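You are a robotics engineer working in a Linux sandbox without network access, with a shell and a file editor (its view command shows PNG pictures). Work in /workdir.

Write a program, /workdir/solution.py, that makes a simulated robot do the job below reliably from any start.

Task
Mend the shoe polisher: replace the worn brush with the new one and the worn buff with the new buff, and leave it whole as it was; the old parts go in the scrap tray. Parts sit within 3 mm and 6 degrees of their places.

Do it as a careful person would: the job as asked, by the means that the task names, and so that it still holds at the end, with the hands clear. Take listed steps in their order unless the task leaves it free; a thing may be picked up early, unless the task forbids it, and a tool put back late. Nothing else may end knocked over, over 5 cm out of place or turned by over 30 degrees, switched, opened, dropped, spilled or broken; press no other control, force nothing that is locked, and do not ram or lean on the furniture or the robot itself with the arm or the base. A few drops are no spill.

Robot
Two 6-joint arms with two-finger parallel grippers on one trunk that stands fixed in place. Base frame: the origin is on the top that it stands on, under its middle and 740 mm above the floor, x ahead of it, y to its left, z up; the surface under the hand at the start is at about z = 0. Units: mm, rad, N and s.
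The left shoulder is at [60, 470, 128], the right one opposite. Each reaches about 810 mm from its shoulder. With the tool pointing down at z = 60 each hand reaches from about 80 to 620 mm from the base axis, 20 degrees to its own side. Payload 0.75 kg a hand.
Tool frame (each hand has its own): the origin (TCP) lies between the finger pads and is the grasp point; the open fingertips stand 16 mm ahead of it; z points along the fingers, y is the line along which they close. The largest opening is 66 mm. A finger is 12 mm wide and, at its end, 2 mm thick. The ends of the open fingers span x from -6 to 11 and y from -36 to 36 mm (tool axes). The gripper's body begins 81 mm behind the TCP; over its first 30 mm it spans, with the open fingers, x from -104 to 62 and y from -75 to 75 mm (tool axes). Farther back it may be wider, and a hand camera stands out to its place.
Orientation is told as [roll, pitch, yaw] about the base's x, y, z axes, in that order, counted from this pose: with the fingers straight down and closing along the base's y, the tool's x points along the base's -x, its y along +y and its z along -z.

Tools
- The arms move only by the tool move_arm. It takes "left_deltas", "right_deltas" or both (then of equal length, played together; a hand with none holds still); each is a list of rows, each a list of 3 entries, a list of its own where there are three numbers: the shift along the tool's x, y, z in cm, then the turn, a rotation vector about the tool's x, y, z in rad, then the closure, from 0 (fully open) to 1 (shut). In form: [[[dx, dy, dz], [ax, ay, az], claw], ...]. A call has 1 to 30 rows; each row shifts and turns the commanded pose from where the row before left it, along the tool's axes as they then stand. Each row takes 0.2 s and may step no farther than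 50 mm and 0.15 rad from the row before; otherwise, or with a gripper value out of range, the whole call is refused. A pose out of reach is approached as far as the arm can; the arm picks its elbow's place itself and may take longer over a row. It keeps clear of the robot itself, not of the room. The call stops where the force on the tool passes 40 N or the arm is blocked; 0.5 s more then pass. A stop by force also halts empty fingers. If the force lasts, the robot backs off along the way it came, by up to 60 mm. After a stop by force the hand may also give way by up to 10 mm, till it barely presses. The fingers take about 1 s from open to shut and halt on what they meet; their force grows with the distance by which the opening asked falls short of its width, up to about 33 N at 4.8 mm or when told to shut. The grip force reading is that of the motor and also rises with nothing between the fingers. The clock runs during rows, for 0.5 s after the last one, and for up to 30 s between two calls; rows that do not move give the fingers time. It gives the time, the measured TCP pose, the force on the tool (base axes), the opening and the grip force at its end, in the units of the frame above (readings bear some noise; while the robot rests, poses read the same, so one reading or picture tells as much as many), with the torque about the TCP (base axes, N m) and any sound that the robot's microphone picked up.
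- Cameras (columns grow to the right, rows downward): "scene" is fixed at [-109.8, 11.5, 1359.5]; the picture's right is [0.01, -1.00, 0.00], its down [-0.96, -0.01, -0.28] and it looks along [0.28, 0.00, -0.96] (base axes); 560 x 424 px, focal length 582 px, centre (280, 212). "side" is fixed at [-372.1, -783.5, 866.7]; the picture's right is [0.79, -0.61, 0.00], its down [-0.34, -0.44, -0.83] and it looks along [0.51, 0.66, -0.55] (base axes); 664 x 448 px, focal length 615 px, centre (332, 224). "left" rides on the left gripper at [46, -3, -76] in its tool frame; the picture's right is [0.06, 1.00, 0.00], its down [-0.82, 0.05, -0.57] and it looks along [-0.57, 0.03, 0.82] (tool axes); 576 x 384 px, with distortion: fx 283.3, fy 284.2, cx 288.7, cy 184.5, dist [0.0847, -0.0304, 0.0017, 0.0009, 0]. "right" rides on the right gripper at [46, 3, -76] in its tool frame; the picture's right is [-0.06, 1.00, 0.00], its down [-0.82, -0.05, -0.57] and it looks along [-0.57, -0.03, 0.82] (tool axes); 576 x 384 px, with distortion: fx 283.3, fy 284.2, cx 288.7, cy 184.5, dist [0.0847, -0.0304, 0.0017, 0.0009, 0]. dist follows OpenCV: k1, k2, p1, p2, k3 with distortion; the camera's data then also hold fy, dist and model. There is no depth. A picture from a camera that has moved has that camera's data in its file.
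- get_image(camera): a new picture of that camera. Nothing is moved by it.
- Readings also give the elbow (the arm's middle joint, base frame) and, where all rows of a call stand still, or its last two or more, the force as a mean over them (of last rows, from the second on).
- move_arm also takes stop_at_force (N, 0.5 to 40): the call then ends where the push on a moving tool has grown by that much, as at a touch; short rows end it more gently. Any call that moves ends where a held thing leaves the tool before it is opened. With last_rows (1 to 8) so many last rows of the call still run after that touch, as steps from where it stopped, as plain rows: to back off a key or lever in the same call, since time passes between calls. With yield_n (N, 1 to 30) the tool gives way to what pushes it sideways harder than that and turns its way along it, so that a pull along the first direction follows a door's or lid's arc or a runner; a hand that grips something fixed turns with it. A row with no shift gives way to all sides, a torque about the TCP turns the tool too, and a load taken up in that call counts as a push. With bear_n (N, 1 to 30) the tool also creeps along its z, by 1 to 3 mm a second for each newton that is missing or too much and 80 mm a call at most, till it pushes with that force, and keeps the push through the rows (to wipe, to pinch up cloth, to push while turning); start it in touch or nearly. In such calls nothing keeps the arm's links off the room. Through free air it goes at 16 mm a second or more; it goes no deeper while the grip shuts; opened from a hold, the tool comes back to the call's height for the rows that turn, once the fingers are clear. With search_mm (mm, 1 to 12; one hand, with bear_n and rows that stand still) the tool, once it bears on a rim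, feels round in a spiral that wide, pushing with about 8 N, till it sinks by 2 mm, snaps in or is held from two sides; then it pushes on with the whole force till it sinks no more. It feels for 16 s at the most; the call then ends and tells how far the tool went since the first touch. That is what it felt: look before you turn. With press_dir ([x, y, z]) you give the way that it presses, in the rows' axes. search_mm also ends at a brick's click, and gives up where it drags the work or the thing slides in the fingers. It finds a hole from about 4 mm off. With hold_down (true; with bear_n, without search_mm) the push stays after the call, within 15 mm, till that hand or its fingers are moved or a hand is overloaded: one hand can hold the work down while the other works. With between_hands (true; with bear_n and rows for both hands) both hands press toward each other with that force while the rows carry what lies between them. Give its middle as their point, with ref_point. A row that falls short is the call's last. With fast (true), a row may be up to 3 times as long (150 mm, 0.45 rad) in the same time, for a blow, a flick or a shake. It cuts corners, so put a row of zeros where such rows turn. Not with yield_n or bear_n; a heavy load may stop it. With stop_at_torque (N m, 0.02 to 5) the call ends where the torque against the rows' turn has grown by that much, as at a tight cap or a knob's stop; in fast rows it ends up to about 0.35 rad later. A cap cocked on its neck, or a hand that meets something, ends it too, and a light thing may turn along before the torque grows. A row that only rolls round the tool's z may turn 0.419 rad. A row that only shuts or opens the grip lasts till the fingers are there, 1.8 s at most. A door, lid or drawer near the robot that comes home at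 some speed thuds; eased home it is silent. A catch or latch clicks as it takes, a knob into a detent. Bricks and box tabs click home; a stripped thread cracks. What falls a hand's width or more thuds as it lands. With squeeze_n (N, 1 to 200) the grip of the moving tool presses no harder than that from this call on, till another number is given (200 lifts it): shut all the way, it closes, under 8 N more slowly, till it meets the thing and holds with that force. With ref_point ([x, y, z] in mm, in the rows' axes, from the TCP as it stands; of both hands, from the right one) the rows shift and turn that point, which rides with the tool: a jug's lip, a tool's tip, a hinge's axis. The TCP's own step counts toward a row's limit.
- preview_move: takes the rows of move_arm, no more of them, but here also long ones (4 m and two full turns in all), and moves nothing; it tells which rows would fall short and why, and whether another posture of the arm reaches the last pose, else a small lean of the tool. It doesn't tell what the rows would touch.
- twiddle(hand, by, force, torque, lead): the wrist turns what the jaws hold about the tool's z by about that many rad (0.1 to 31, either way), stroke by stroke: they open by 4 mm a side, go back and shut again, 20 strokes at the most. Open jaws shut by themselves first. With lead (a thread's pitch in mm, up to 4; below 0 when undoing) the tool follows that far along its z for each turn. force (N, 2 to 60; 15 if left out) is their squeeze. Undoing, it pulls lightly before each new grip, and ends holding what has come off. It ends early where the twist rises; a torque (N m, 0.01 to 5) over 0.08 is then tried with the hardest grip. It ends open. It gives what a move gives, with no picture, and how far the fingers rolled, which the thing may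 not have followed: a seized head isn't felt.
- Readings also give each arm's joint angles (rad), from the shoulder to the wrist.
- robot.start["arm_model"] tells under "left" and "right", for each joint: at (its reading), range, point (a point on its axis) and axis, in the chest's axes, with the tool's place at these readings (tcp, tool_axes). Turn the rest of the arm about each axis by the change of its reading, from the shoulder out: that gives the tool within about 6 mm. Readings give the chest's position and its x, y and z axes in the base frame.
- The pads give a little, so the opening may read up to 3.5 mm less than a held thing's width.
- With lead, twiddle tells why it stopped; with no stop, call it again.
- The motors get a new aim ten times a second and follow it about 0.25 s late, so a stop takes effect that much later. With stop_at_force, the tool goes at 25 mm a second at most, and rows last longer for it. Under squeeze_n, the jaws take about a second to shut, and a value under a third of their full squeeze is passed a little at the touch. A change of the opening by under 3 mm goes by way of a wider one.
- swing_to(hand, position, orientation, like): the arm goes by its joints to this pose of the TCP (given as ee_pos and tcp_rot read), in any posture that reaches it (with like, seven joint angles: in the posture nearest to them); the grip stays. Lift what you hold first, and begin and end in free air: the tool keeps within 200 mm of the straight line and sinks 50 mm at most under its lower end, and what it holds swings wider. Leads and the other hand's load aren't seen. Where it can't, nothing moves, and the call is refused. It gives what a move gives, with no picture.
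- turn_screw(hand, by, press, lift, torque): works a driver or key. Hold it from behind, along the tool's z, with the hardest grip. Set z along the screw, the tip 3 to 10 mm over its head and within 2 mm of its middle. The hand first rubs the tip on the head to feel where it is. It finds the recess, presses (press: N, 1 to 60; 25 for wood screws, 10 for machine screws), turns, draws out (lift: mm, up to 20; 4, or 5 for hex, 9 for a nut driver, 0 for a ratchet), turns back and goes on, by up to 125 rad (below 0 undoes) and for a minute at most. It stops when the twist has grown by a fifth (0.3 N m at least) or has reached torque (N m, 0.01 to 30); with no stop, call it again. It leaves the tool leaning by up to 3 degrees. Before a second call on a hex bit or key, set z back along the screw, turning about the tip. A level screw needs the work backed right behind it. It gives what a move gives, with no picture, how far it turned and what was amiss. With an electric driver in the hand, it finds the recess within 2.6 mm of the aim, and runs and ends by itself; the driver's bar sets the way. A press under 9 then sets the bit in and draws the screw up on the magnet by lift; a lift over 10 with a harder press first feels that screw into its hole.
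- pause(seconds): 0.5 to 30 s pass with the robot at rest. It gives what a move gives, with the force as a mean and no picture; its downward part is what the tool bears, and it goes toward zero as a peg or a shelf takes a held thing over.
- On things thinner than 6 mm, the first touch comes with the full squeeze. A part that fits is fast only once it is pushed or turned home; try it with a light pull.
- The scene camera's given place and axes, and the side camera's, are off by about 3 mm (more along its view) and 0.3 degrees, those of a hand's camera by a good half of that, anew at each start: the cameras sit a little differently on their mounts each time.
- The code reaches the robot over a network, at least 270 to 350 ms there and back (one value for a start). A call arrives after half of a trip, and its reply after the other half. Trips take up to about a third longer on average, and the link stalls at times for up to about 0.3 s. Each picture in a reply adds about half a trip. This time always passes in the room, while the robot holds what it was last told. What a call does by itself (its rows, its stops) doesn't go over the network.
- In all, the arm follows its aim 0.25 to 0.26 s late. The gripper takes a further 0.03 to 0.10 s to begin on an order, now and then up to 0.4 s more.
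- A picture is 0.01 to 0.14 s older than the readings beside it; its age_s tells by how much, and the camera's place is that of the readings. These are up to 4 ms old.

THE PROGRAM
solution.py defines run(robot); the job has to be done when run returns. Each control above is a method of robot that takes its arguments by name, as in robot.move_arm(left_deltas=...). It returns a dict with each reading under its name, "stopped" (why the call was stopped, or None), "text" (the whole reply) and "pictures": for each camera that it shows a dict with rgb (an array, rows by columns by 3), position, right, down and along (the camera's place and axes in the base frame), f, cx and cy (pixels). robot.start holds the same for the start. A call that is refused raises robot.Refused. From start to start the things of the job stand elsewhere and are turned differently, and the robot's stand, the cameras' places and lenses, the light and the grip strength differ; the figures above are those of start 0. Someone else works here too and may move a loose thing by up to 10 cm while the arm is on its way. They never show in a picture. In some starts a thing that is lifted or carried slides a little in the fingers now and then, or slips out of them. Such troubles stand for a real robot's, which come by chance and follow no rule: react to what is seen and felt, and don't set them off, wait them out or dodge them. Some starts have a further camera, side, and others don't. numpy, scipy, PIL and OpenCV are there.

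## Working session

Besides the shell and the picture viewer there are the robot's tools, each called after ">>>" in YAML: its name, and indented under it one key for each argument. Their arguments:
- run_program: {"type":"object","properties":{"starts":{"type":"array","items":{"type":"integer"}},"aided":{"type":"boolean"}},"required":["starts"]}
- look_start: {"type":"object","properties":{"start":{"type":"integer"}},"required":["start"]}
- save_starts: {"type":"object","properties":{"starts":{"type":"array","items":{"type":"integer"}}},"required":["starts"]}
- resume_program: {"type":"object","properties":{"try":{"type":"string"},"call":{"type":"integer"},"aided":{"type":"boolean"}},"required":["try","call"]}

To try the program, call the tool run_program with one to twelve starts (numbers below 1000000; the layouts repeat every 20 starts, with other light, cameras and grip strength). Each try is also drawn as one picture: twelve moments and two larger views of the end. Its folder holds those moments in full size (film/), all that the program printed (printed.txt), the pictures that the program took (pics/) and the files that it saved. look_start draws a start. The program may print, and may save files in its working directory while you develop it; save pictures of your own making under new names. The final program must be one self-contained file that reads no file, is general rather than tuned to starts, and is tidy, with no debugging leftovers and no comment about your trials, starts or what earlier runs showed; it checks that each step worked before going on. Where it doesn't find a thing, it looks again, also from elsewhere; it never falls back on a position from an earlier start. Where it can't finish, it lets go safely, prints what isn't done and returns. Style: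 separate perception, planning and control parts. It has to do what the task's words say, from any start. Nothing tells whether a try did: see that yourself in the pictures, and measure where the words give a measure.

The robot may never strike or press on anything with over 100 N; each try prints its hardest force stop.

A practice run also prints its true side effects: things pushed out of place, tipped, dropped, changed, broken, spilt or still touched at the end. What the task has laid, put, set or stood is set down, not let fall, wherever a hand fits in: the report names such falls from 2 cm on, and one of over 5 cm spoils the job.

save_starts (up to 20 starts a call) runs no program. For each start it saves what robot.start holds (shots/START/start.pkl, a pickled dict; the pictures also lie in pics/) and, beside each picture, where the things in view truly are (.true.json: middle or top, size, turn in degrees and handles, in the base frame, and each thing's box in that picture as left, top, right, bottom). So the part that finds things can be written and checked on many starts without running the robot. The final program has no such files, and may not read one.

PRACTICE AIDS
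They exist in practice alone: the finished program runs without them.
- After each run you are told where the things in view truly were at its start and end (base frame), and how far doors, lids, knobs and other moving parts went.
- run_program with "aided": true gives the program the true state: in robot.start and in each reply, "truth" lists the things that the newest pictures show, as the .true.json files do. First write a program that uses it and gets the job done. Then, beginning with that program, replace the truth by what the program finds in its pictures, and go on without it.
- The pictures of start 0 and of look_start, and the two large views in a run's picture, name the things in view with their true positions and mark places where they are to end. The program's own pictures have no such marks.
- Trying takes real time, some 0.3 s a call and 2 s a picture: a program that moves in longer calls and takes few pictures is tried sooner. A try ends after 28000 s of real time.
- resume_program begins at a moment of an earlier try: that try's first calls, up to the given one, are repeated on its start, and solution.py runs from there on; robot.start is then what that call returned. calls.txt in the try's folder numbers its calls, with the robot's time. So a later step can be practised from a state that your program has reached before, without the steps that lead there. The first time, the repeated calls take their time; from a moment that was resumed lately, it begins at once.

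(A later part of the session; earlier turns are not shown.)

```bash
cd /workdir && cat src/d_survey.py src/e_fit.py src/f_figure.py
```

```text
# =============================================================================
# Perception: calibrating the arms on what their cameras see
# =============================================================================
class Survey:
    """Pictures of the room at rest, adjusted together to find the errors of their carriers."""

    def __init__(self):
        self.views, self.slopes, self.marks, self.links = [], [], [], []
        self.points = np.zeros((0, 3))
        self.support = {}

    def add(self, view):
        """Find the picture's features, and link them with those of the earlier pictures."""
        light = view.rgb.mean(2)
        mask = cv2.erode(((light > 0.3 * np.median(light)) & (view.covered == 0)).astype(np.uint8),
                         np.ones((5, 5)))
        spots, marks = cv2.SIFT_create(1800, 3, 0.008, 12).detectAndCompute(light.astype(np.uint8), mask)
        if len(spots) < 30:
            return
        marks = np.sqrt(marks / marks.sum(1, keepdims=True))
        slopes = view.slopes(np.array([spot.pt for spot in spots]) - 0.25)
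        first, earlier = sum(map(len, self.slopes)), 0
        for old_slopes, old_marks in zip(self.slopes, self.marks):
            likeness = marks @ old_marks.T
            two = np.sqrt(np.maximum(1 - np.partition(likeness, -2, axis=1)[:, -2:], 0))
            new = np.flatnonzero(two[:, 1] < 0.77 * two[:, 0])
            old = likeness[new].argmax(1)
            if len(new) >= 12:
                _, agree = cv2.findEssentialMat(slopes[new], old_slopes[old], np.eye(3),
                                                cv2.RANSAC, 0.999, 1.2 / view.focal[0])
                if agree is not None and agree.sum() >= 12:
                    self.links.append(np.column_stack([first + new, earlier + old])[agree[:, 0] > 0])
            earlier += len(old_slopes)
        self.views.append(view)
        self.slopes.append(slopes)
        self.marks.append(marks)

    def _tracks(self):
        """For each sighting of a linked feature: its picture, its point and its slopes."""
        pictures = np.repeat(np.arange(len(self.views)), [len(s) for s in self.slopes])
        links = np.vstack(self.links)
        graph = sparse.coo_matrix((np.ones(len(links)), links.T), shape=(len(pictures),) * 2)
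        _, points = connected_components(graph, directed=False)
        sizes = np.bincount(points)
        distinct = np.bincount(np.unique(points * len(self.views) + pictures) // len(self.views))
        keep = ((sizes > 1) & (sizes == distinct))[points]
        return pictures[keep], np.unique(points[keep], return_inverse=True)[1], np.vstack(self.slopes)[keep]

    def _rates(self, carriers):
        """How each camera's pose changes with each error."""
        rows = []
        for view in self.views:
            row = []
            for carrier in carriers:
                block = np.zeros((6, len(carrier.errors)))
                for i, step in enumerate(np.diag(carrier.spread * 0.01) if carrier is view.carrier else ()):
                    moved = carrier.true_camera(view.joints, carrier.errors + step)
                    block[:, i] = view.pose.step_to(moved) / step[i]
                row.append(block)
            rows.append(np.hstack(row))
        return np.array(rows)

    def adjust(self):
        """Bundle adjustment of the carriers' errors and the points; the table is put at z = 0."""
        if not self.links:
            return
        picture, point, slopes = self._tracks()
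        carriers = list(dict.fromkeys(view.carrier for view in self.views))
        spread = np.concatenate([carrier.spread for carrier in carriers])
        focal = np.array([view.focal[0] for view in self.views])[picture]
        per_point = sparse.csr_matrix((np.ones(len(point)), (point, np.arange(len(point)))))

        def summed(values):
            return (per_point @ values.reshape(len(values), -1)).reshape((-1,) + values.shape[1:])

        for stage, blur in enumerate(np.repeat([20, 10, 5, 2.5, 1.2, 0.7], 4)):
            eyes = np.array([view.pose.p for view in self.views])[picture]
            axes = np.array([view.pose.R for view in self.views])[picture]
            if stage % 4 == 0 and blur > 2:
                rays = np.einsum("nij,nj->ni", axes, np.column_stack([slopes, np.ones(len(slopes))]))
                rays /= np.linalg.norm(rays, axis=1, keepdims=True)
                across = 1.001 * np.eye(3) - rays[:, :, None] * rays[:, None]
                places = np.linalg.solve(summed(across), summed(across @ (eyes + 350 * rays)[..., None]))[..., 0]
            sight = places[point] - eyes
            seen = np.einsum("nji,nj->ni", axes, sight)
            depth = np.maximum(seen[:, 2:], 20)
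            miss = (slopes - seen[:, :2] / depth) * focal[:, None]
            misfit = np.linalg.norm(miss, axis=1) / blur
            weight = ((seen[:, 2] > 30) / (1 + misfit ** 2) ** (2 if blur < 2 else 1) / blur ** 2)[:, None, None]
            lens = np.concatenate([np.broadcast_to(np.eye(2), (len(seen), 2, 2)),
                                   -(seen[:, :2] / depth)[..., None]], 2) * (focal[:, None] / depth)[..., None]
            by_point = lens @ axes.transpose(0, 2, 1)
            by_error = np.concatenate([-by_point, by_point @ cross_matrices(sight)], 2) @ self._rates(carriers)[picture]

            weighted = (weight * by_point).transpose(0, 2, 1)
            firmness = summed(weighted @ by_point) + np.eye(3) / 150 ** 2
            pull = summed(weighted @ miss[..., None])
            if blur < 5:
                on_table = 0.2 / (2 * blur) ** 2 / (1 + (places[:, 2] / (2 * blur)) ** 2) ** 2
                firmness[:, 2, 2] += on_table
                pull[:, 2, 0] -= on_table * places[:, 2]
            coupling = summed(weighted @ by_error)
            follow = np.linalg.solve(firmness, coupling)
            flat, flat_follow = (weight * by_error).reshape(-1, len(spread)), follow.reshape(-1, len(spread))
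            errors = np.concatenate([carrier.errors for carrier in carriers])
            step = np.linalg.solve(
                flat.T @ by_error.reshape(flat.shape) - coupling.reshape(flat_follow.shape).T @ flat_follow
                + np.diag(spread ** -2.0),
                flat.T @ miss.ravel() - flat_follow.T @ pull.ravel() - errors / spread ** 2)
            places += np.linalg.solve(firmness, pull)[..., 0] - follow @ step
            for carrier in carriers:
                carrier.errors, step = carrier.errors + step[:len(carrier.errors)], step[len(carrier.errors):]
            for view in self.views:
                view.place()

        sound = misfit < 1.5
        sharp = np.linalg.eigvalsh(firmness)[:, 0] > 1 / 5 ** 2
        self.points = places[(np.bincount(point, sound) >= 3) & sharp]
        counts = np.bincount(picture, sound, len(self.views))
        self.support = {carrier: sum(count >= 25 for count, view in zip(counts, self.views) if view.carrier is carrier)
                        for carrier in carriers}


# =============================================================================
# Perception: fitting the outline of a known body
# =============================================================================
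class Turned:
    """A body of revolution about its z axis.

    profile: (z, radius) corners with z rising; rings: (z, radius) of circles that show
    as lines; fuzzy: ranges of z whose outline is too rough to be of use.
    """

    def __init__(self, profile, rings=(), fuzzy=()):
        self.profile = np.array(profile, float)
        self.profile[:, 0] += np.arange(len(profile)) * 1e-4
        self.rings, self.fuzzy = list(rings), list(fuzzy)
        steps = np.diff(self.profile, axis=0)
        self.normals = np.column_stack([-steps[:, 1], steps[:, 0]]) / np.hypot(*steps.T)[:, None]

    def contains(self, points, skin=0.35):
        z, radius = points[..., 2], np.hypot(points[..., 0], points[..., 1])
        limit = np.minimum(*(np.interp(z + dz, *self.profile.T, left=0, right=0) for dz in (-skin, skin)))
        return radius < limit - skin

    def hides(self, points, eye):
        """Which points the body hides from the eye (all in its own frame)."""
        sight = eye - points
        reach = np.linalg.norm(sight, axis=1, keepdims=True)
        steps = np.minimum(np.geomspace(1.5, 220, 44)[None, :], reach)
        return self.contains(points[:, None] + (sight / reach)[:, None] * steps[..., None]).any(1)

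    def contour(self, eye, spacing):
        """Points on the lines seen from the eye, and the steps along those lines."""
        points, steps = [], []
        off_axis, bearing = np.hypot(eye[0], eye[1]), np.arctan2(eye[1], eye[0])

        def facing(z, radius, normal, angles):
            return normal[0] * (eye[2] - z) + normal[1] * (off_axis * np.cos(angles - bearing) - radius)

        def add_arc(z, radius, keep=None):
            count = int(max(12, 2 * np.pi * radius / spacing))
            angles = np.arange(count) * 2 * np.pi / count
            angles = angles if keep is None else angles[keep(angles)]
            c, s = np.cos(angles), np.sin(angles)
            points.append(np.column_stack([radius * c, radius * s, z + 0 * c]))
            steps.append(np.column_stack([-s, c, 0 * c]) * 2 * np.pi * radius / count)

        for z, radius in self.rings:
            add_arc(z, radius)
        for i, (start, end, normal) in enumerate(zip(self.profile, self.profile[1:], self.normals)):
            z, radius = start
            on_ring = any(np.hypot(z - rz, radius - rr) < 0.05 for rz, rr in self.rings)
            if i and radius > 0 and not on_ring:
                before = self.normals[i - 1]
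                if before[0] * normal[1] - before[1] * normal[0] < 0:
                    add_arc(z, radius, lambda a: facing(z, radius, before, a) * facing(z, radius, normal, a) < 0)
            cosine = (normal[0] * (z - eye[2]) + normal[1] * radius) / max(normal[1] * off_axis, 1e-9)
            if abs(cosine) < 1:
                count = int(max(1, np.linalg.norm(end - start) / spacing))
                shares = (np.arange(count)[:, None] + 0.5) / count
                for angle in bearing + np.array([-1, 1]) * np.arccos(cosine):
                    lift = np.array([[0, 0, 1], [np.cos(angle), np.sin(angle), 0]])
                    points.append((start + shares * (end - start)) @ lift)
                    steps.append(np.tile((end - start) @ lift / count, (count, 1)))
        points, steps = np.vstack(points), np.vstack(steps)
        keep = ~self.hides(points, eye)
        for low, high in self.fuzzy:
            keep &= (points[:, 2] < low) | (points[:, 2] > high) | (np.hypot(*points[:, :2].T) < 30)
        return points[keep], steps[keep]


class Outline:
    """The lines of a body at some pose as one view shows them."""

    def __init__(self, view, body, pose, screens=(), density=2.5):
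        eye = view.pose.p
        points, steps = body.contour(pose.local(eye), density * view.pixel_size(pose.p))
        placed = pose.apply(points)
        keep = view.shows(placed)
        for screen, at in screens:
            keep &= ~screen.hides(at.local(placed), at.local(eye))
        self.whole = len(points)
        self.points, self.placed = points[keep], placed[keep]
        self.pixels = view.project(self.placed)
        along = (view.project(self.placed + 0.01 * steps[keep] @ pose.R.T) - self.pixels) * 100
        self.lengths = np.linalg.norm(along, axis=1) + 1e-9
        self.tangents = along / self.lengths[:, None]
        self.normals = self.tangents[:, ::-1] * [1, -1]

    def rates(self, view, pose):
        """How far each point moves along its normal as the body is shifted and turned."""
        arms = self.placed - pose.p
        motions = np.array([0 * arms + e for e in np.eye(3)] + [np.cross(e, arms) for e in np.eye(3)])
        return ((view.project(self.placed + 1e-3 * motions) - self.pixels) * self.normals).sum(2).T * 1e3

    def nearest_edges(self, view, window):
        """How far along its normal each point has its edge, and how clear that edge is (0 to 1)."""
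        offsets = np.arange(-window - 1.5, window + 1.6, 0.5)
        grid = (self.pixels[:, None, None] + offsets[None, :, None, None] * self.normals[:, None, None]
                + np.array([-1.5, 0, 1.5])[None, None, :, None] * self.tangents[:, None, None])
        patch = view.sample(view.tones, grid, cv2.INTER_CUBIC)
        light = patch[..., 0].mean((1, 2))[:, None] + 20
        strip = patch.mean(2)
        across = np.linalg.norm(strip[:, 2:] - strip[:, :-2], axis=2) / light
        along = np.linalg.norm(patch[:, 1:-1, 2] - patch[:, 1:-1, 0], axis=2) / 3 / light
        before, here, after = across[:, :-2], across[:, 1:-1], across[:, 2:]
        clear = np.sqrt(np.maximum(here ** 2 - 4 * along[:, 1:-1] ** 2, 0))
        clear = clear / (clear + 0.04) * ((here >= before) & (here > after))
        offsets = offsets[2:-2]
        best = np.argmax(clear * np.exp(-0.5 * (offsets / (0.7 * window)) ** 2), 1)
        pick = np.arange(len(best)), best
        bend = np.minimum(before[pick] - 2 * here[pick] + after[pick], -1e-9)
        return offsets[best] + np.clip(0.25 * (before[pick] - after[pick]) / bend, -0.25, 0.25), clear[pick]


class Fit:
    """A fitted pose; score is the share of the outline that lies on clear edges."""

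    def __init__(self, pose, score, length):
        self.pose, self.score, self.length = pose, score, length


def refine(views, body, start, prior, slack, screens=(), windows=(5, 4, 3, 2, 2, 1.5, 1.5)):
    """Draw the body's outline onto the pictures' edges.

    slack: how far the pose may well lie from the prior (along its x, y, z, then about them).
    """
    pose, axes = start, np.kron(np.eye(2), prior.R)
    stiffness = axes @ np.diag(np.asarray(slack, float) ** -2) @ axes.T
    for window in windows:
        rows = []
        for view in views:
            outline = Outline(view, body, pose, screens)
            if len(outline.points) >= 8:
                rows.append(np.column_stack([*outline.nearest_edges(view, window), outline.lengths,
                                             outline.rates(view, pose)]))
        if not rows:
            return Fit(pose, 0.0, 0.0)
        rows = np.vstack(rows)
        (offsets, clear, lengths), rates = rows[:, :3].T, rows[:, 3:]
        drift, step = prior.step_to(pose), np.zeros(6)
        for _ in range(4):
            misfit = (offsets - rates @ step) / (0.35 * window)
            weights = 0.25 * lengths * clear ** 2 / (1 + misfit ** 2)
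            step = np.linalg.solve(rates.T @ (rates * weights[:, None]) + stiffness,
                                   rates.T @ (weights * offsets) - stiffness @ drift)
        pose = pose.nudged(step)
    agree = clear * np.exp(-0.5 * ((offsets - rates @ step) / 0.8) ** 2)
    return Fit(pose, float(agree @ lengths / lengths.sum()), float(lengths.sum()))


def sweep(view, body, guesses, reach, plane=None, screens=(), keep=5):
    """The poses within reach of some guess whose outlines match the picture best.

    The guesses slide in the plane with the given normal, else across the line of sight.
    """
    found = []
    for guess in guesses:
        outline = Outline(view, body, guess, screens, density=4)
        if len(outline.points) < max(10, 0.3 * outline.whole):
            continue
        maps = view.edge_maps()
        span = int(reach / view.pixel_size(guess.p)) + 1
        angles = np.arctan2(outline.normals[:, 1], outline.normals[:, 0])
        layers = np.round(angles / np.pi * len(maps)).astype(int) % len(maps)
        total = np.zeros((2 * span + 1, 2 * span + 1), np.float32)
        for layer, (u, v), length in zip(layers, np.round(outline.pixels).astype(int), outline.lengths):
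            u0, v0 = max(u - span, 0), max(v - span, 0)
            patch = maps[layer, v0:v + span + 1, u0:u + span + 1]
            row, column = v0 - v + span, u0 - u + span
            total[row:row + patch.shape[0], column:column + patch.shape[1]] += length * patch
        total = cv2.GaussianBlur(total / outline.lengths.sum(), (0, 0), 0.8)
        middle = outline.placed.mean(0)
        normal = view.pose.axis if plane is None else plane
        for _ in range(2):
            _, score, _, (u, v) = cv2.minMaxLoc(total)
            cv2.circle(total, (u, v), 6, 0, -1)
            ray = view.rays(view.project(middle) + [u - span, v - span])[0]
            shift = view.pose.p + ray * ((middle - view.pose.p) @ normal) / (ray @ normal) - middle
            if np.linalg.norm(shift) < 2 * reach:
                found.append((score, guess.moved(shift)))
    found.sort(key=lambda entry: -entry[0])
    return [pose for _, pose in found[:keep]]


def locate(views, body, guesses, reach, slack, plane=None, screens=(), prior=None):
    """Find a body that lies within reach of one of the guesses."""
    best = Fit(guesses[0], 0.0, 0.0)
    for view in views[-2:]:
        for start in sweep(view, body, guesses, reach, plane, screens):
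            fit = refine(views, body, start, prior or start, slack, screens)
            best = max(best, fit, key=lambda entry: entry.score)
    return best


# =============================================================================
# Perception: finding a thing by its colours
# =============================================================================
class Figure:
    """Convex pieces, each a colour and its corners, about a level z axis with x pointing up."""

    def __init__(self, *pieces):
        self.pieces = pieces

    def cover(self, views, pose, shifts):
        """For each shift of the pose, the evidence within the pieces' silhouettes; and their area."""
        evidence, area = np.zeros(len(shifts)), 1e-6
        for view, (colour, corners) in itertools.product(views, self.pieces):
            placed = pose.apply(corners)
            if view.pose.local(placed)[:, 2].min() < 45:
                continue
            hull = placed[cv2.convexHull(view.project(placed).astype(np.float32), returnPoints=False)[:, 0]]
            ring = np.vstack([np.linspace(a, b, int(np.linalg.norm(b - a) / 4) + 1, endpoint=False)
                              for a, b in zip(hull, np.roll(hull, -1, 0))])
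            pixels = view.project(ring + shifts[:, None])
            rise = (np.roll(pixels[..., 1], -1, 1) - np.roll(pixels[..., 1], 1, 1)) / 2
            rise *= view.pixel_size(pose.p) ** 2
            evidence += (view.sample(view.running_sums(colour), pixels + 1) * rise).sum(1)
            area += pixels[0, :, 0] @ rise[0]
        return evidence, area

    def match(self, views, guess, reach, swing):
        """The best pose within reach of the guess, and turned by no more than swing from it."""
        for _ in range(5):
            shifts, best = grid(reach, reach / 6), None
            for angle in np.linspace(-swing, swing, 2 * int(max(2, swing / 0.09)) + 1):
                turned = guess.nudged(np.array([0, 0, 0, 0, 0, angle]))
                evidence, area = self.cover(views, turned, shifts)
                evidence -= 1e-3 * (np.linalg.norm(shifts, axis=1) + 50 * abs(angle))
                if best is None or evidence.max() > best[0]:
                    best = evidence.max(), area, turned.moved(shifts[evidence.argmax()])
            guess, reach, swing = best[2], reach / 2.5, min(swing / 2, 0.12)
        return Fit(guess, best[0] / best[1], best[1])

    def find(self, view, height):
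        """The best match anywhere on the bench."""
        colour, corners = self.pieces[0]
        _, length, width = np.ptp(corners, axis=0)
        places = view.blobs(view.coloured(colour), height, 0.12 * length * width)[:4]
        fits = [self.match([view], Pose(place, frame([0, 1, 0])), 0.35 * max(length, width), np.pi / 2)
                for place in places]
        return max(fits, key=lambda fit: fit.score, default=Fit(None, 0.0, 0.0))


def drum_corners(radius, low, high):
    return np.vstack([circle(radius, low), circle(radius, high)])


def box_corners(*ranges):
    return np.array(list(itertools.product(*ranges)), float)


POLISHER_FIGURE = Figure(
    ("green", np.vstack([drum_corners(50, -55, 55), drum_corners(30, -75, 75),
                         box_corners((-90, -85), (-56, 56), (-66, 66))])),
    ("red", drum_corners(14, 152, 176)), ("red", drum_corners(14, -176, -152)))
TRAY_FIGURE = Figure(("red", np.vstack([box_corners((-15, 15), (-60, 60), (-145, 145)),
                                        box_corners((-15, 15), (-67.5, 67.5), (-138, 138))])))
WHEEL_FIGURES = {colour: Figure((colour, drum_corners(54, -18, 18))) for colour in ("brown", "yellow")}
```

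```bash
cd /workdir && cat src/g_things.py src/i_control.py dev/tail.py dev/build.sh
```

```text
# =============================================================================
# Perception: the things of the job
# =============================================================================
AXIS_HEIGHT = 95.0
PIN_TIP = 166.3
"""Places on the shaft are told as distances from the polisher's middle."""
CRADLED_HEIGHT = 62.5
TRAY_HALF = np.array([15.0, 67.5, 145.0])
TRAY_FLOOR = 4.0


class Kind:
    """A kind of part; its z axis points outward on the shaft, and seat is the place of its middle."""

    def __init__(self, radius, half, seat, width, body):
        self.radius, self.half, self.seat, self.width, self.body = radius, half, seat, width, body
        self.skin = np.vstack([drum_corners(r, -half, half) for r in np.arange(radius, 0, -16)])

    def depth_below(self, pose):
        """How far the part reaches below its middle at this pose."""
        rise = abs(pose.axis[2])
        return self.half * rise + self.radius * np.sqrt(max(1 - rise ** 2, 0))


def mirrored(corners):
    return [(-z, radius) for z, radius in corners[::-1]] + corners


CAP = Kind(14.0, 12.0, 164.3, 28.0, Turned(
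    [(-12, 0), (-12, 13.9), (10.7, 13.9), (12, 12.7), (12, 0)], rings=[(11.5, 13.3)]))
SPACER = Kind(21.0, 7.0, 144.8, 42.0, Turned(
    mirrored([(7, 21), (7, 0)]), rings=mirrored([(7, 21), (7, 7.7)])))
WHEEL = Kind(54.0, 18.0, 119.0, 35.0, Turned(
    mirrored([(18, 53), (18, 0)]), rings=mirrored([(18, 22), (18, 7.5)]), fuzzy=[(-19, 19)]))
MOTOR = [(52, 49.9), (66, 43.5), (75, 29.4), (75, 12), (95, 12), (95, 24), (100.7, 24)]
BARE_POLISHER = Turned(
    mirrored(MOTOR + [(100.7, 5.9), (152.6, 5.9), (152.6, 3.9), (PIN_TIP, 3.9), (PIN_TIP, 0)]),
    rings=mirrored([(50.3, 50.2)]))
WHOLE_POLISHER = Turned(
    mirrored(MOTOR + [(100.7, 54), (137, 54), (137, 21), (152, 21), (152, 13.9), (174.7, 13.9),
                      (176, 12.7), (176, 0)]),
    rings=mirrored([(50.3, 50.2)]), fuzzy=[(-138, -100), (100, 138)])


class Part:
    """A loose part and where it was last seen or left."""

    def __init__(self, name, kind, pose, figure=None):
        self.name, self.kind, self.pose, self.figure = name, kind, pose, figure
        self.cradle = None


class End:
    """One end of the shaft with its parts; the frame's z points outward from the polisher's middle."""

    def __init__(self, name, pose, new):
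        self.name, self.pose, self.new = name, pose, new
        self.worn = Part("worn " + name, WHEEL, pose.along(WHEEL.seat))
        self.spacer = Part(name + " spacer", SPACER, pose.along(SPACER.seat))
        self.cap = Part(name + " cap", CAP, pose.along(CAP.seat))

    def place_of(self, pose):
        return self.pose.local(pose.p)[2]

    def carries(self, part):
        """Whether the part is on the shaft."""
        x, y, place = self.pose.local(part.pose.p)
        return np.hypot(x, y) < 6 and 0 < place - part.kind.half < PIN_TIP


def find_polisher(views, guess):
    """The polisher's exact pose, its z axis pointing to the robot's left."""
    fit = locate(views, WHOLE_POLISHER, [guess.moved(UP * dz) for dz in (-3, 0, 3)], 10,
                 [4, 8, 8, 0.03, 0.01, 0.01], UP)
    axis = fit.pose.axis * np.sign(fit.pose.axis[1])
    return Fit(Pose(fit.pose.p, frame(axis)), fit.score, fit.length)


def rim_lightness(views, wheel):
    """How light the top of a wheel's rim looks beside the table; bristles are lighter than a worn buff."""
    angles = np.linspace(-0.6, 0.6, 15)
    rim = wheel.apply([[52 * np.cos(a), 52 * np.sin(a), z] for a in angles for z in range(-10, 11, 4)])
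    shares = []
    for view in views:
        shown = view.shows(rim)
        if shown.mean() > 0.7 and view.coloured("table").sum() > 2000:
            light = view.sample(view.tones, view.project(rim[shown])[None])[0, :, 0]
            shares.append(np.percentile(light, 85) / np.median(view.tones[..., 0][view.coloured("table")]))
    return float(np.median(shares)) if shares else 0.0


def find_on_shaft(views, end, part, screens):
    """A part that sits somewhere on the shaft."""
    places = np.arange(part.kind.seat - 2, PIN_TIP + part.kind.half, 3.0)
    guesses = [end.pose.along(place) for place in places]
    fits = [refine(views, part.kind.body, guess, guess, [0.7, 0.7, 4, 0.02, 0.02, 0.01], screens)
            for guess in guesses]
    return max(fits, key=lambda fit: fit.score * min(fit.length / 60, 1))


def find_in_hand(view, kind, expected, screens=()):
    """A held part, which may have slid along the finger pads or tipped between them.

    The y axis of the expected pose of a cap or spacer is the line along which the fingers close.
    """
    if kind is WHEEL:
        return locate([view], kind.body, [expected], 25, [15, 15, 0.5, 0.02, 0.02, 0.01],
                      expected.axis, screens, expected)
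    guesses = [expected.moved(view.pose.axis * depth).spun([0, tip, 0])
               for depth in (0, -4, 4, -8, 8) for tip in (0, -0.17, 0.17, -0.35, 0.35)]
    return locate([view], kind.body, guesses, 10, [6, 0.8, 6, 0.02, 0.2, 0.01], None, screens, expected)


def resting_poses(kind, point, floor):
    """The ways in which a part can rest with its middle over the point."""
    place = np.array([point[0], point[1], floor])
    standing = Pose(place + UP * kind.half, np.eye(3))
    yaws = np.arange(8) * np.pi / 8
    return [standing] + [Pose(place + UP * kind.radius, frame(heading(yaw))) for yaw in yaws]


def resting_slack(pose):
    """How a resting part may move without leaving its support."""
    return [8, 8, 0.8, 0.02, 0.02, 0.01] if abs(pose.axis[2]) > 0.7 else [0.8, 8, 8, 0.3, 0.02, 0.01]


def find_resting(views, kind, guesses, reach, screens):
    """A part that rests within reach of one of the guesses."""
    best = Fit(guesses[0], 0.0, 0.0)
    for standing in (True, False):
        alike = [guess for guess in guesses if (abs(guess.axis[2]) > 0.7) == standing]
        if alike:
            fit = locate(views, kind.body, alike, reach, resting_slack(alike[0]), UP, screens)
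            best = max(best, fit, key=lambda entry: entry.score)
    return best


# =============================================================================
# Control
# =============================================================================
class Arm:
    """Moves one arm by its joint angles, making up for the play that friction leaves in them."""

    def __init__(self, robot, side):
        self.robot, self.side = robot, side
        self.linkage = Linkage(robot.start, side)
        self.closure, self.held, self.hold = 0.0, None, None
        self.bias, self.way = np.zeros(6), np.zeros(6)
        self.play = np.array([7, 7, 7, 5, 4, 5]) * 1e-3
        self._read(robot.start)
        self.aim = self.joints.copy()

    @property
    def pose(self):
        return self.linkage.true_tool(self.joints)

    def _read(self, reply):
        angles = np.array(reply[self.side + "_joint angles"])[self.linkage.moving]
        self.joints = self.linkage.solve(tool_reading(reply, self.side), angles)
        self.opening = reply[self.side + "_grip_width"]
        self.heard = str(reply.get("heard") or "")

    def _send(self, aims, **options):
        """Command these joint angles in turn; tell whether the call ran to its end."""
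        rows, last = [], self.linkage.unfold(self.aim)[0]
        for aim in aims:
            span = last.step_to(self.linkage.unfold(aim)[0])
            count = int(max(np.linalg.norm(span[:3]) / 45, np.linalg.norm(span[3:]) / 0.135)) + 1
            for _ in range(count):
                shift, spin = span.reshape(2, 3) @ last.R / count
                rows.append([(shift / 10).tolist(), spin.tolist(), self.closure])
                last = last.nudged(span / count)
        self.aim, stopped = aims[-1], None
        while rows and not stopped:
            reply = self.robot.move_arm(**{self.side + "_deltas": rows[:30]}, **options)
            rows, stopped = rows[30:], reply["stopped"]
            self._read(reply)
        if stopped:
            self.aim, self.way = self.joints + self.bias, np.zeros(6)
        self._follow_load()
        return not stopped

    def _follow_load(self):
        part = self.held
        if part is not None:
            part.pose = self.pose * self.hold
            if self.opening < 0.5 * part.kind.width:
                self.held = None
                raise Mishap(f"the {part.name} slipped out of the fingers")

    def follow(self, path, free=True, **options):
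        """Go through these joint angles; free says that nothing is touched on the way."""
        start, lag, way, passed = self.joints, self.aim - self.joints, self.way, self.joints
        aims = []
        for joints, coming in zip(path, [*path[1:], path[-1]]):
            moves = np.abs(coming - passed) > 0.001
            way, passed = np.where(moves, np.sign(coming - passed), way), np.where(moves, joints, passed)
            lag = np.where(moves, self.bias + self.play * way, lag)
            aims.append(joints + lag)
        if not self._send(aims, **options):
            return False
        if free:
            self._learn(np.abs(path - start).max(0), way)
        self.way = way
        return True

    def _learn(self, travel, way):
        """Take in how far each joint came to rest from its aim."""
        surprise = np.where(travel > 0.001, self.aim - self.joints - self.bias - self.play * way, 0)
        short = travel.max() < 0.1
        reversed_ = (way * self.way < 0) & short
        self.play = np.clip(self.play + 0.35 * reversed_ * way * surprise, 0.001, 0.03)
        bias = self.bias + np.where(reversed_, 0.35, 0.7 if short else 1.0) * surprise
        self.bias = np.clip(bias, -0.025, 0.025)
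        self.aim = self.aim - (bias - self.bias)

    def relax(self):
        """Stop pressing on whatever is touched."""
        lag = np.clip(self.aim - self.joints, self.bias - self.play, self.bias + self.play)
        self._send([self.joints + lag])

    def grip(self, opening):
        self.closure = float(np.clip(1 - opening / 66, 0, 1))
        self._send([self.aim])

    def look(self):
        picture = self.robot.get_image(camera=self.side)["pictures"][self.side]
        return View(picture, self.linkage, self.joints, self.opening)


class Hand:
    """An arm with its planner: the moves from which the job is made."""

    def __init__(self, room, arm, other):
        self.arm, self.plan = arm, Planner(room, arm, other)

    def miss(self, goal):
        span = self.arm.pose.step_to(goal)
        return max(np.linalg.norm(span[:3]), 60 * np.linalg.norm(span[3:]))

    def travel(self, goal):
        """Go to a pose in free air, round whatever stands between."""
        if goal is None:
            raise Mishap("no pose was found that the arm can take")
        if self.miss(goal) > 3 and not (self.arm.follow(self.plan.route(goal)) and self.miss(goal) < 15):
            raise Mishap("the arm was held up on its way")

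    def line(self, goal, step=20.0, limit=None, free=True):
        """Go straight; with a limit, stop where the push grows by that many newtons."""
        path = self.plan.line(self.arm.pose, self.arm.joints, goal, step)[1:]
        return len(path) == 0 or self.arm.follow(path, free, **({"stop_at_force": limit} if limit else {}))

    def settle(self, goal, tolerance=0.7):
        for _ in range(4):
            if self.miss(goal) > tolerance:
                self.line(goal)

    def close_on(self, part, tool):
        """From its standoff, put the fingers round a part and shut them."""
        arm, standoff = self.arm, self.arm.pose
        if self.line(tool, 5, limit=15) and self.miss(tool) < 5:
            self.settle(tool, 1.0)
            arm.grip(0)
            if -4 < arm.opening - part.kind.width < 2:
                arm.held, arm.hold = part, arm.pose.inverse() * regular(part.pose, arm.pose)
                arm.hold.p[1] = 0.0
                return
            arm.grip(opening_for(part.kind))
        self.line(standoff, free=False)
        raise Mishap(f"the fingers did not get hold of the {part.name}")

    def let_go(self, opening=None):
        arm = self.arm
        arm.relax()
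        part, arm.held = arm.held, None
        arm.grip(opening or opening_for(part.kind))

    def withdraw(self):
        self.line(self.arm.pose.along(-STANDOFF))

    def set_down(self, tool):
        """Lower the held part until the table bears it."""
        self.settle(tool.moved(UP * 12), 1.5)
        self.line(tool.moved(-UP), 2, limit=8, free=False)


# ---------------- dev only ----------------
import pickle, time as _time, traceback
np.set_printoptions(precision=1, suppress=True, linewidth=200)
LOG = []; FITS = []; _out = open('trace.txt', 'w')
def say(*a): print(*a, file=_out, flush=True)
class Rec:
    def __init__(s, robot): s.robot = robot; s.start = robot.start; s.Refused = robot.Refused; LOG.append(('start', {}, dict(robot.start)))
    def __getattr__(s, n):
        def f(**kw):
            r = getattr(s.robot, n)(**kw); LOG.append((n, kw, dict(r)))
            if n == 'move_arm':
                side = 'left' if 'left_deltas' in kw else 'right'
                extra = [l for l in r['text'].split('\n') if l and not l.startswith(('left', 'right', 'time', 'chest'))]
                if r['stopped'] or extra or 'stop_at_force' in kw:
                    say('      #%d' % (len(LOG) - 1), side[0], 'lim', kw.get('stop_at_force'), 'F', r[side + '_contact_force'], 'w', r[side + '_grip_width'], extra or '')
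            return r
        return f
def _f(x):
    if isinstance(x, Pose): return 'P%s a%s' % (x.p.round(1), (x.axis * 100).round())
    if isinstance(x, Fit): return 'fit %.2f L%d %s' % (x.score, x.length, _f(x.pose))
    if isinstance(x, Part): return x.name
    if isinstance(x, tuple): return ' '.join(map(_f, x))
    return str(x)
def _trace(owner, name, before=False, after=None):
    g = owner if isinstance(owner, dict) else None
    old = g[name] if g else getattr(owner, name)
    def new(*a, **k):
        if before: say('#%d' % (len(LOG) - 1), name, *[x.name for x in a if isinstance(x, Part)])
        r = old(*a, **k)
        if after: after(r, *a, **k)
        return r
    if g: g[name] = new
    else: setattr(owner, name, new)
_look = Arm.look
def _look2(self):
    v = _look(self); v.call = len(LOG) - 1; v.truth = LOG[-1][2].get('truth'); return v
Arm.look = _look2
_lf = Job.look_from
def _lf2(self, name):
    v = _lf(self, name); v.call = len(LOG) - 1; v.truth = LOG[-1][2].get('truth'); return v
Job.look_from = _lf2
def _note(name, views, body, fit, screens=(), ref=None):
    v = views[-1]
    say('   ', name, '#%d' % v.call, _f(fit), '' if ref is None else 'd%s %.1fdeg' % (ref.local(fit.pose.p).round(1), np.degrees(angle_between(ref.axis, fit.pose.axis))))
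    FITS.append((name, v.call, fit.score, Outline(v, body, fit.pose, screens).pixels, v.project(fit.pose.p)))
for _n in ('make_way', 'park', 'scrap', 'mount', 'seek'): _trace(Repair, _n, True)
_G = globals()
_trace(_G, 'find_on_shaft', after=lambda r, views, end, part, screens: _note('shaft', views, part.kind.body, r, screens, end.pose.along(part.kind.seat)))
_trace(_G, 'find_in_hand', after=lambda r, view, kind, expected, screens=(): _note('hand', [view], kind.body, r, screens, expected))
_trace(_G, 'find_resting', after=lambda r, views, kind, guesses, reach, screens: _note('rest', views, kind.body, r, screens, guesses[0]))
_trace(_G, 'find_polisher', after=lambda r, views, guess: _note('polisher', views, WHOLE_POLISHER, r, (), guess))
_trace(_G, 'rim_lightness', after=lambda r, *a: say('    rim', round(r, 2)))
_trace(Figure, 'match', after=lambda r, s, views, guess, reach, swing: (reach < 30 or np.linalg.norm(r.pose.p - guess.p) > 6) and say('    figure', s.pieces[0][0], '#%d' % views[-1].call, _f(r), (r.pose.p - guess.p).round(1)))
_trace(Survey, 'adjust', after=lambda r, s: say('    survey', len(s.points), [int(x) for x in s.support.values()], *[(c.errors * np.where(c.spread < 0.1, 1e3, 1)).round() for c in s.support]))
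_trace(Hand, 'close_on', after=lambda r, s, part, tool: say('    closed #%d' % (len(LOG) - 1), part.name, 'w', s.arm.opening, 'miss', tool.local(s.arm.pose.p).round(1), 'q', s.arm.joints.round(1)))
_trace(Hand, 'set_down', after=lambda r, s, tool: say('    set_down', _f(tool), 'miss', (s.arm.pose.p - tool.p).round(1), 'q', s.arm.joints.round(1)))
_trace(Repair, 'push_home', after=lambda r, s, part, seat: say('    pushed', r, seat.local(part.pose.p).round(1), 'play', (s.arm.play * 1e3).round(), 'bias', (s.arm.bias * 1e3).round()))
_trace(Planner, 'way_making', after=lambda r, s, end: say('    way', r))
_run = run
_print = print
def print(*a, **k):
    _print(*a, **k)
    if 'file' not in k: _print('!! #%d' % (len(LOG) - 1), *a, file=_out, flush=True)
def run(robot):
    t = _time.time()
    try: _run(Rec(robot))
    except Exception: print(traceback.format_exc())
    finally:
        say('real', round(_time.time() - t)); pickle.dump(LOG, open('log.pkl', 'wb')); pickle.dump(FITS, open('fits.pkl', 'wb'))
#!/bin/bash
# build.sh [dev] : concatenate src into solution.py (with the tracing tail if "dev")
cd /workdir; cat src/*.py > solution.py; [ "$1" = dev ] && cat dev/tail.py $2 >> solution.py; python3 -m py_compile solution.py && wc -l solution.py
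```

```bash
cd /workdir && cat src/h_plan.py
```

```text
# =============================================================================
# Planning: the room
# =============================================================================
class Solid:
    """A box with three half sizes, or a drum with a radius and a half length."""

    def __init__(self, pose, half):
        self.pose, self.half = pose, np.asarray(half, float)

    def distances(self, points):
        local = np.abs(self.pose.local(points))
        if len(self.half) == 2:
            local = np.stack([np.hypot(local[..., 0], local[..., 1]), local[..., 2]], -1)
        over = local - self.half
        return np.linalg.norm(np.maximum(over, 0), axis=-1) + np.minimum(over.max(-1), 0)


def column(point, radius, height):
    return Solid(Pose([point[0], point[1], 0.0], np.eye(3)), [radius, height])


class Room:
    """What is known to stand where."""

    def __init__(self, shoulders):
        self.robot = [column([-10, 0], 60, 700)]
        for shoulder in shoulders:
            self.robot += [column(shoulder, 115, 22), column(shoulder, 72, 170)]
        self.polisher, self.tray, self.parts, self.clutter = None, None, [], None

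    def solids(self, but=()):
        solids = list(self.robot)
        if self.polisher is not None:
            foot = self.polisher.moved(-UP * AXIS_HEIGHT)
            solids += [Solid(self.polisher, half) for half in ([51, 66], [36, 76], [24, 100.7], [6, PIN_TIP])]
            solids += [Solid(foot, [14, 61, 71]), Solid(foot, [70, 42, 58])]
        if self.tray is not None:
            for i, sign in itertools.product((1, 2), (-1, 1)):
                wall = np.where(np.arange(3) == i, 1.5, TRAY_HALF)
                solids.append(Solid(self.tray.moved(self.tray.R[:, i] * sign * (TRAY_HALF[i] - 1.5)), wall))
        for part in self.parts:
            if part not in but:
                solids.append(Solid(part.pose, [part.kind.radius, part.kind.half]))
            if part.cradle is not None:
                solids.append(Solid(part.cradle, [13, 50, 32]))
        return solids

    def note_clutter(self, points):
        """Keep those of the surveyed points that belong to no known thing."""
        points = points[(points[:, 2] > 12) & (points[:, 2] < 300)]
        points = points[np.min([solid.distances(points) for solid in self.solids()], 0) > 22]
        if len(points) > 2:
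            company = cKDTree(points).query(points, 3)[0][:, 2]
            self.clutter = cKDTree(points[company < 45]) if np.any(company < 45) else None

    def distances(self, points, but=()):
        """How far each point is from the nearest thing; the table does not count."""
        nearest = np.min([solid.distances(points) for solid in self.solids(but)], 0)
        if self.clutter is not None:
            nearest = np.minimum(nearest, self.clutter.query(points, distance_upper_bound=90)[0] - 12)
        return nearest

    def in_tray(self, point, margin=0.0):
        return self.tray is not None and np.all(np.abs(self.tray.local(point)[1:]) < TRAY_HALF[1:] - margin)

    def floor(self, point):
        return TRAY_FLOOR if self.in_tray(point) else 0.0

    def screens(self, but=()):
        """The round things that can hide a part from a camera."""
        return [(BARE_POLISHER, self.polisher)] + [(part.kind.body, part.pose) for part in self.parts
                                                   if part not in but]


# =============================================================================
# Planning: the hand
# =============================================================================
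HAND_BODY = np.vstack([
    [[x, y, z] for x in np.linspace(-104, 62, 8) for y in np.linspace(-75, 75, 7) for z in (-81, -115)
     if z == -81 or abs(y) == 75 or x in (-104, 62)],
    box_corners((-104, -50), (-30, 0, 30), (-160,)), circle(45, -160, 8), circle(50, -215, 8)])
CAMERA_PLACE = np.array([46.0, 0.0, -76.0])
CAMERA_DIP = 0.607
"""The angle between the tool's z and its camera's line of sight."""
STANDOFF = 45.0
PARKING_LEAN = np.radians(40)


def finger_points(opening):
    return np.array([[x, side * (opening / 2 + y), z] for z, x0, x1, thick in FINGER_SECTIONS
                     for x in (x0, (x0 + x1) / 2, x1) for y in (0, thick) for side in (-1, 1)]) - UP


def leaning(away, pitch):
    """Tool axes that point against `away` and down by the pitch, with the camera on the low side."""
    c, s = np.cos(pitch), np.sin(pitch)
    return frame(-away * c - UP * s, away * s - UP * c)


def looking(target, away, elevation, distance):
    """The tool pose from which the camera sees the target just beyond the fingertips."""
    R = leaning(away, elevation + CAMERA_DIP - 0.3)
    eye = target + distance * (away * np.cos(elevation) + UP * np.sin(elevation))
    return Pose(eye - R @ CAMERA_PLACE, R)


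def hold_for(kind, slant):
    """The tool's pose in a part's frame, whose x points to the side from which the hand comes.

    A wheel is held by its faces, with the fingertips clear of the flange.  A cap or spacer is held
    by its rim, the tool slanted to its axis and the fingertips just short of its inner face.
    """
    if kind is WHEEL:
        return Pose([43, 0, 0], frame([-1, 0, 0], [0, 1, 0]))
    c, s = np.cos(slant), np.sin(slant)
    return Pose([16 * s - 6 * c - 2.5, 0, 16 * c + 6 * s + 1.5 - kind.half], frame([-s, 0, -c], [-c, 0, s]))


def regular(pose, tool):
    """A held part's pose, spun about its axis so that its x points to the hand."""
    return Pose(pose.p, frame(pose.axis, -tool.axis))


def both_ways(kind, pose):
    """A part's pose and, if its two ends are alike, the reversed one."""
    return [pose] if kind is CAP else [pose, pose.flipped()]


class Planner:
    """Chooses poses and routes for one arm."""

    def __init__(self, room, arm, other):
        self.room, self.arm, self.other, self.linkage = room, arm, other, arm.linkage

    def posture(self, pose):
        """The elbow-up joint angles for a tool pose, or None if it is out of reach."""
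        linkage = self.linkage
        joints = np.array([linkage.zero[0], 0.0, 1.9, 0.0, 1.2, 0.0])
        now, then = level(linkage.true_tool(joints).p - linkage.shoulder), level(pose.p - linkage.shoulder)
        joints[0] += turn_of(turn_between(now, then)) @ linkage.axes[0]
        axes = linkage.true_tool(joints).R
        joints = linkage.joints_for(Pose(pose.p, turn_between(axes[:, 2], pose.axis) @ axes), joints)
        joints[5] += turn_of(pose.R @ linkage.true_tool(joints).R.T) @ linkage.unfold(joints)[2][5]
        joints = linkage.joints_for(pose, joints)
        if joints[4] < 0:
            joints = linkage.joints_for(pose, joints * [1, 1, 1, 1, -1, 1] + [0, 0, 0, np.pi, 0, np.pi])
        joints = (joints + np.pi) % (2 * np.pi) - np.pi
        miss = linkage.true_tool(joints).step_to(pose)
        within = np.all((joints > linkage.limits[:, 0] + 0.06) & (joints < linkage.limits[:, 1] - 0.06))
        return joints if within and joints[4] > 0.2 and np.abs(miss).max() < 0.05 else None

    def clearances(self, poses, opening, but=(), load=None):
        """For each tool pose, the room round the hand's body, and round the fingers with their load."""
        near = finger_points(opening)
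        if load is not None:
            near = np.vstack([near, load])
        points = np.array([pose.apply(np.vstack([HAND_BODY, near])) for pose in poses])
        distances = self.room.distances(points, but)
        others = cKDTree(self.other.pose.apply(np.vstack([HAND_BODY, finger_points(66)])))
        distances = np.minimum(distances, others.query(points, distance_upper_bound=90)[0] - 20)
        body = np.minimum(distances, points[..., 2])[:, :len(HAND_BODY)].min(1)
        return body, distances[:, len(HAND_BODY):].min(1), points[:, len(HAND_BODY):, 2].min(1)

    def choose(self, options, opening, but=(), load=None):
        """The best of (cost, tool poses, result) options; tight and awkward poses cost more."""
        least, best = np.inf, None
        for cost, poses, result in sorted(options, key=lambda option: option[0]):
            if cost >= least:
                break
            body, fingers, lowest = (values.min() for values in self.clearances(poses, opening, but, load))
            cost += 8 * max(25 - body, 0) + 15 * max(10 - fingers, 0)
            if body < 3 or fingers < -1.5 or lowest < -1.5 or cost >= least:
                continue
            postures = [self.posture(pose) for pose in (poses[0], poses[-1])]
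            if all(joints is not None for joints in postures) and np.ptp(postures, axis=0).max() < 1.2:
                cost += 25 * abs(postures[0][3]) + 20 * abs(postures[0][5])
                if cost < least:
                    least, best = cost, result
        return best

    def route(self, goal):
        """Joint angles up from where the hand is, across as low as there is room, and down to the goal."""
        arm, last = self.arm, self.posture(goal)
        if last is None:
            raise Mishap("a pose is out of reach")
        start, least, best = arm.pose, np.inf, None
        load = None if arm.held is None else arm.hold.apply(arm.held.kind.skin)
        low = min(start.p[2], goal.p[2])
        for height in np.arange(low, max(low, 330) + 1, 25):
            rise = self.line(start, arm.joints, start.moved(UP * max(height - start.p[2], 0)))
            fall = self.line(goal, last, goal.moved(UP * max(height - goal.p[2], 0)))
            count = int(np.abs((fall[-1] - rise[-1]) * [18, 18, 14, 11, 11, 10]).max()) + 2
            path = np.vstack([rise[:-1], np.linspace(rise[-1], fall[-1], count), fall[-2::-1]])
            poses = [self.linkage.true_tool(joints) for joints in path]
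            room = np.min(self.clearances(poses, arm.opening, [arm.held], load), 0)
            cost = np.sum(np.maximum(22 - room, 0) ** 2) + 0.6 * height
            cost += 1e4 * np.sum(room < min(4, room[0] - 1, room[-1] - 1))
            cost += 1e4 * np.sum((path < self.linkage.limits[:, 0]) | (path > self.linkage.limits[:, 1]))
            if cost < least:
                least, best = cost, path[1:]
            if 0.6 * (height + 25) > least:
                break
        if least > 1e4:
            raise Mishap("no free route")
        return best

    def line(self, start, joints, goal, step=25.0):
        """Joint angles along a straight line, beginning with the given ones."""
        span = start.step_to(goal)
        count = int(np.ceil(max(np.linalg.norm(span[:3]), 250 * np.linalg.norm(span[3:])) / step))
        path = [joints]
        for i in range(count):
            path.append(self.linkage.joints_for(start.towards(goal, (i + 1) / count), path[-1]))

    def rest(self):
        """A pose in which the arm is out of the way and hides nothing."""
        return Pose([self.linkage.shoulder[0] + 230, 0.93 * self.linkage.shoulder[1], 320], TOOL_DOWN)

    def viewpoint(self, target, distance, elevation, away=None):
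        """A pose for looking at the target, if possible from the given side."""
        away = level(self.linkage.shoulder - target if away is None else away)
        options = []
        for swing, more, rise in itertools.product(np.arange(-3, 3.1, 0.4) + 0.2, (0, 40, 90), (0, 0.2)):
            pose = looking(target, turn(UP * swing) @ away, elevation + rise, distance + more)
            options.append((150 * abs(swing) + more + 300 * rise + 0.0, [pose], pose))
        return self.choose([option for option in options if option[1][0].p[2] > 60], 66)

    def survey_poses(self, end):
        """Varied poses round one end of the polisher, all well above it."""
        out = level(end.axis)
        front = np.cross(out, UP) * np.sign(np.cross(out, UP)[0])
        spots = [(0, 120, 320, -front, 90, 0), (120, 200, 230, -front, 90, 0), (30, 140, 215, -front, 60, 0),
                 (110, 140, 230, out, 40, 1), (0, 190, 205, -front, 90, 0), (-60, 220, 215, out - front, 72, 0),
                 (0, 215, 205, out, 60, 0), (10, 215, 215, out, 42, 0), (-90, 150, 215, out - 0.4 * front, 108, 0)]
        poses = []
        for ahead, outward, z, away, pitch, sideways in spots:
            R = leaning(unit(away), np.radians(pitch))
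            place = end.p + front * ahead + out * outward + UP * (z - end.p[2])
            poses.append(Pose(place, frame(R[:, 2], -front) if sideways else R))
        return [pose for pose in poses if self.choose([(0, [pose], True)], 66)]

    def grasp(self, part, mounted):
        """The tool pose for taking a part where it is."""
        kind, options = part.kind, []
        standing = abs(part.pose.axis[2]) > 0.7
        if standing:
            upright = Pose(part.pose.p, frame(UP))
            sides = [(0, upright.spun(UP * yaw)) for yaw in np.arange(16) * np.pi / 8]
            slants = [] if kind is WHEEL else [(0, 40), (60, 30), (200, 20)]
        else:
            ways = [part.pose] if mounted and kind is not WHEEL else both_ways(kind, part.pose)
            sides = [(200 * abs(roll), Pose(way.p, frame(way.axis)).spun(UP * roll))
                     for way in ways for roll in (0, -0.25, 0.25, -0.5, 0.5)]
            slants = [(0, 60)] if kind is WHEEL else [(0, 60), (80, 70)]
        for (side_cost, side), (slant_cost, slant) in itertools.product(sides, slants):
            tool = side * hold_for(kind, np.radians(slant))
            options.append((side_cost + slant_cost, [tool, tool.along(-STANDOFF)], tool))
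        return self.choose(options, opening_for(kind), [part])

    @staticmethod
    def grasp_like(part, planned, tool):
        """The planned grasp, moved to where the part has now been seen."""
        axis = part.pose.axis * np.sign(part.pose.axis @ planned.axis)
        return Pose(part.pose.p, turn_between(planned.axis, axis)) * Pose(tool.p - planned.p, tool.R)

    def mounting(self, end):
        """The held part's hold and its pose at its seat, as seen by the hand that brings it there."""
        part, options = self.arm.held, []
        for hold, roll in itertools.product(both_ways(part.kind, self.arm.hold), (0, -0.25, 0.25, -0.5, 0.5)):
            seat = end.pose.along(part.kind.seat).spun(UP * roll)
            before = seat.along(PIN_TIP + 14 + part.kind.half - part.kind.seat)
            options.append((200 * abs(roll), [before * hold.inverse(), seat * hold.inverse()], (hold, seat)))
        return self.choose(options, opening_for(part.kind), [part])

    def parking(self, near, bare):
        """The tool pose that sets the held part down on bare table, standing if it can."""
        part, hold = self.arm.held, self.arm.hold
        kind = part.kind
        spots = np.array([near[0], near[1], 0.0]) + grid(260, 26)
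        rims = spots[:, None] + circle(kind.radius + 12, 10)
        room = self.room.distances(rims, [part]).min(1)
        slant = angle_between(-UP, hold.axis)
        tip = np.pi / 2 if kind is WHEEL else min(PARKING_LEAN - slant, 0)
        options = []
        for spot, rim, free in zip(spots, rims, room):
            if free < 22 or not on_bench(spot) or self.room.in_tray(spot) or not bare(rim):
                continue
            cost = 0.6 * np.linalg.norm(spot[:2] - near[:2]) + 3 * max(75 - free, 0)
            for yaw in np.arange(8) * np.pi / 4:
                pose = Pose(spot, turn(UP * yaw) @ turn([0, -np.pi / 2 if kind is WHEEL else tip, 0]))
                tool = pose.moved(UP * kind.depth_below(pose)) * hold.inverse()
                options.append((cost, [tool, tool.along(-STANDOFF).moved(UP * 20)], tool))
        return self.choose(options, opening_for(kind), [part])

    def scrapping(self):
        """The tool pose that lays the held wheel's lower edge in the tray, and where it then comes to lie."""
        part, tray, options = self.arm.held, self.room.tray, []
        for slot, sign, tilt, way in itertools.product((-84, -72, -60, 60, 72, 84), (-1, 1), (30, 36, 44), (0, 1)):
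            lying = Pose(tray.along(slot).p * [1, 1, 0] + UP * (TRAY_FLOOR + WHEEL.half), np.eye(3))
            others = [other for other in self.room.parts if other is not part and other.pose.p[2] < 50]
            gap = min([np.linalg.norm((other.pose.p - lying.p)[:2]) - other.kind.radius for other in others] + [99])
            away, c, s = tray.axis * sign, np.cos(np.radians(tilt)), np.sin(np.radians(tilt))
            up_face, face = away * c + UP * s, UP * c - away * s
            edge = lying.p - UP * WHEEL.half - away * WHEEL.radius
            wheel = Pose(edge + up_face * WHEEL.radius + face * WHEEL.half, frame(face, up_face))
            tool = both_ways(WHEEL, wheel)[way] * self.arm.hold.inverse()
            cost = 0.5 * np.linalg.norm(lying.p - self.linkage.shoulder) + 2 * abs(abs(slot) - 72) + 6 * tilt
            cost += 30 * max(WHEEL.radius + 8 - gap, 0)
            options.append((cost, [tool, tool.moved(away * 40), tool.moved(UP * 50)], (tool, away, lying)))
        return self.choose(options, 66, [part], self.arm.hold.apply(WHEEL.skin))

    def way_making(self, end):
        """The least shift that takes the new wheel out of the way of the parts that come off."""
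        lane = Solid(end.pose.along(190), [60, 60, 38])
        rim = end.new.pose.apply(WHEEL.skin)
        for shift in grid(60, 4):
            if lane.distances(rim + shift).min() > 0 and self.room.distances(
                    rim[rim[:, 2] > 35] + shift, [end.new]).min() > 5:
                return shift
        return None


def opening_for(kind):
    return min(kind.width + 20, 66.0)
```

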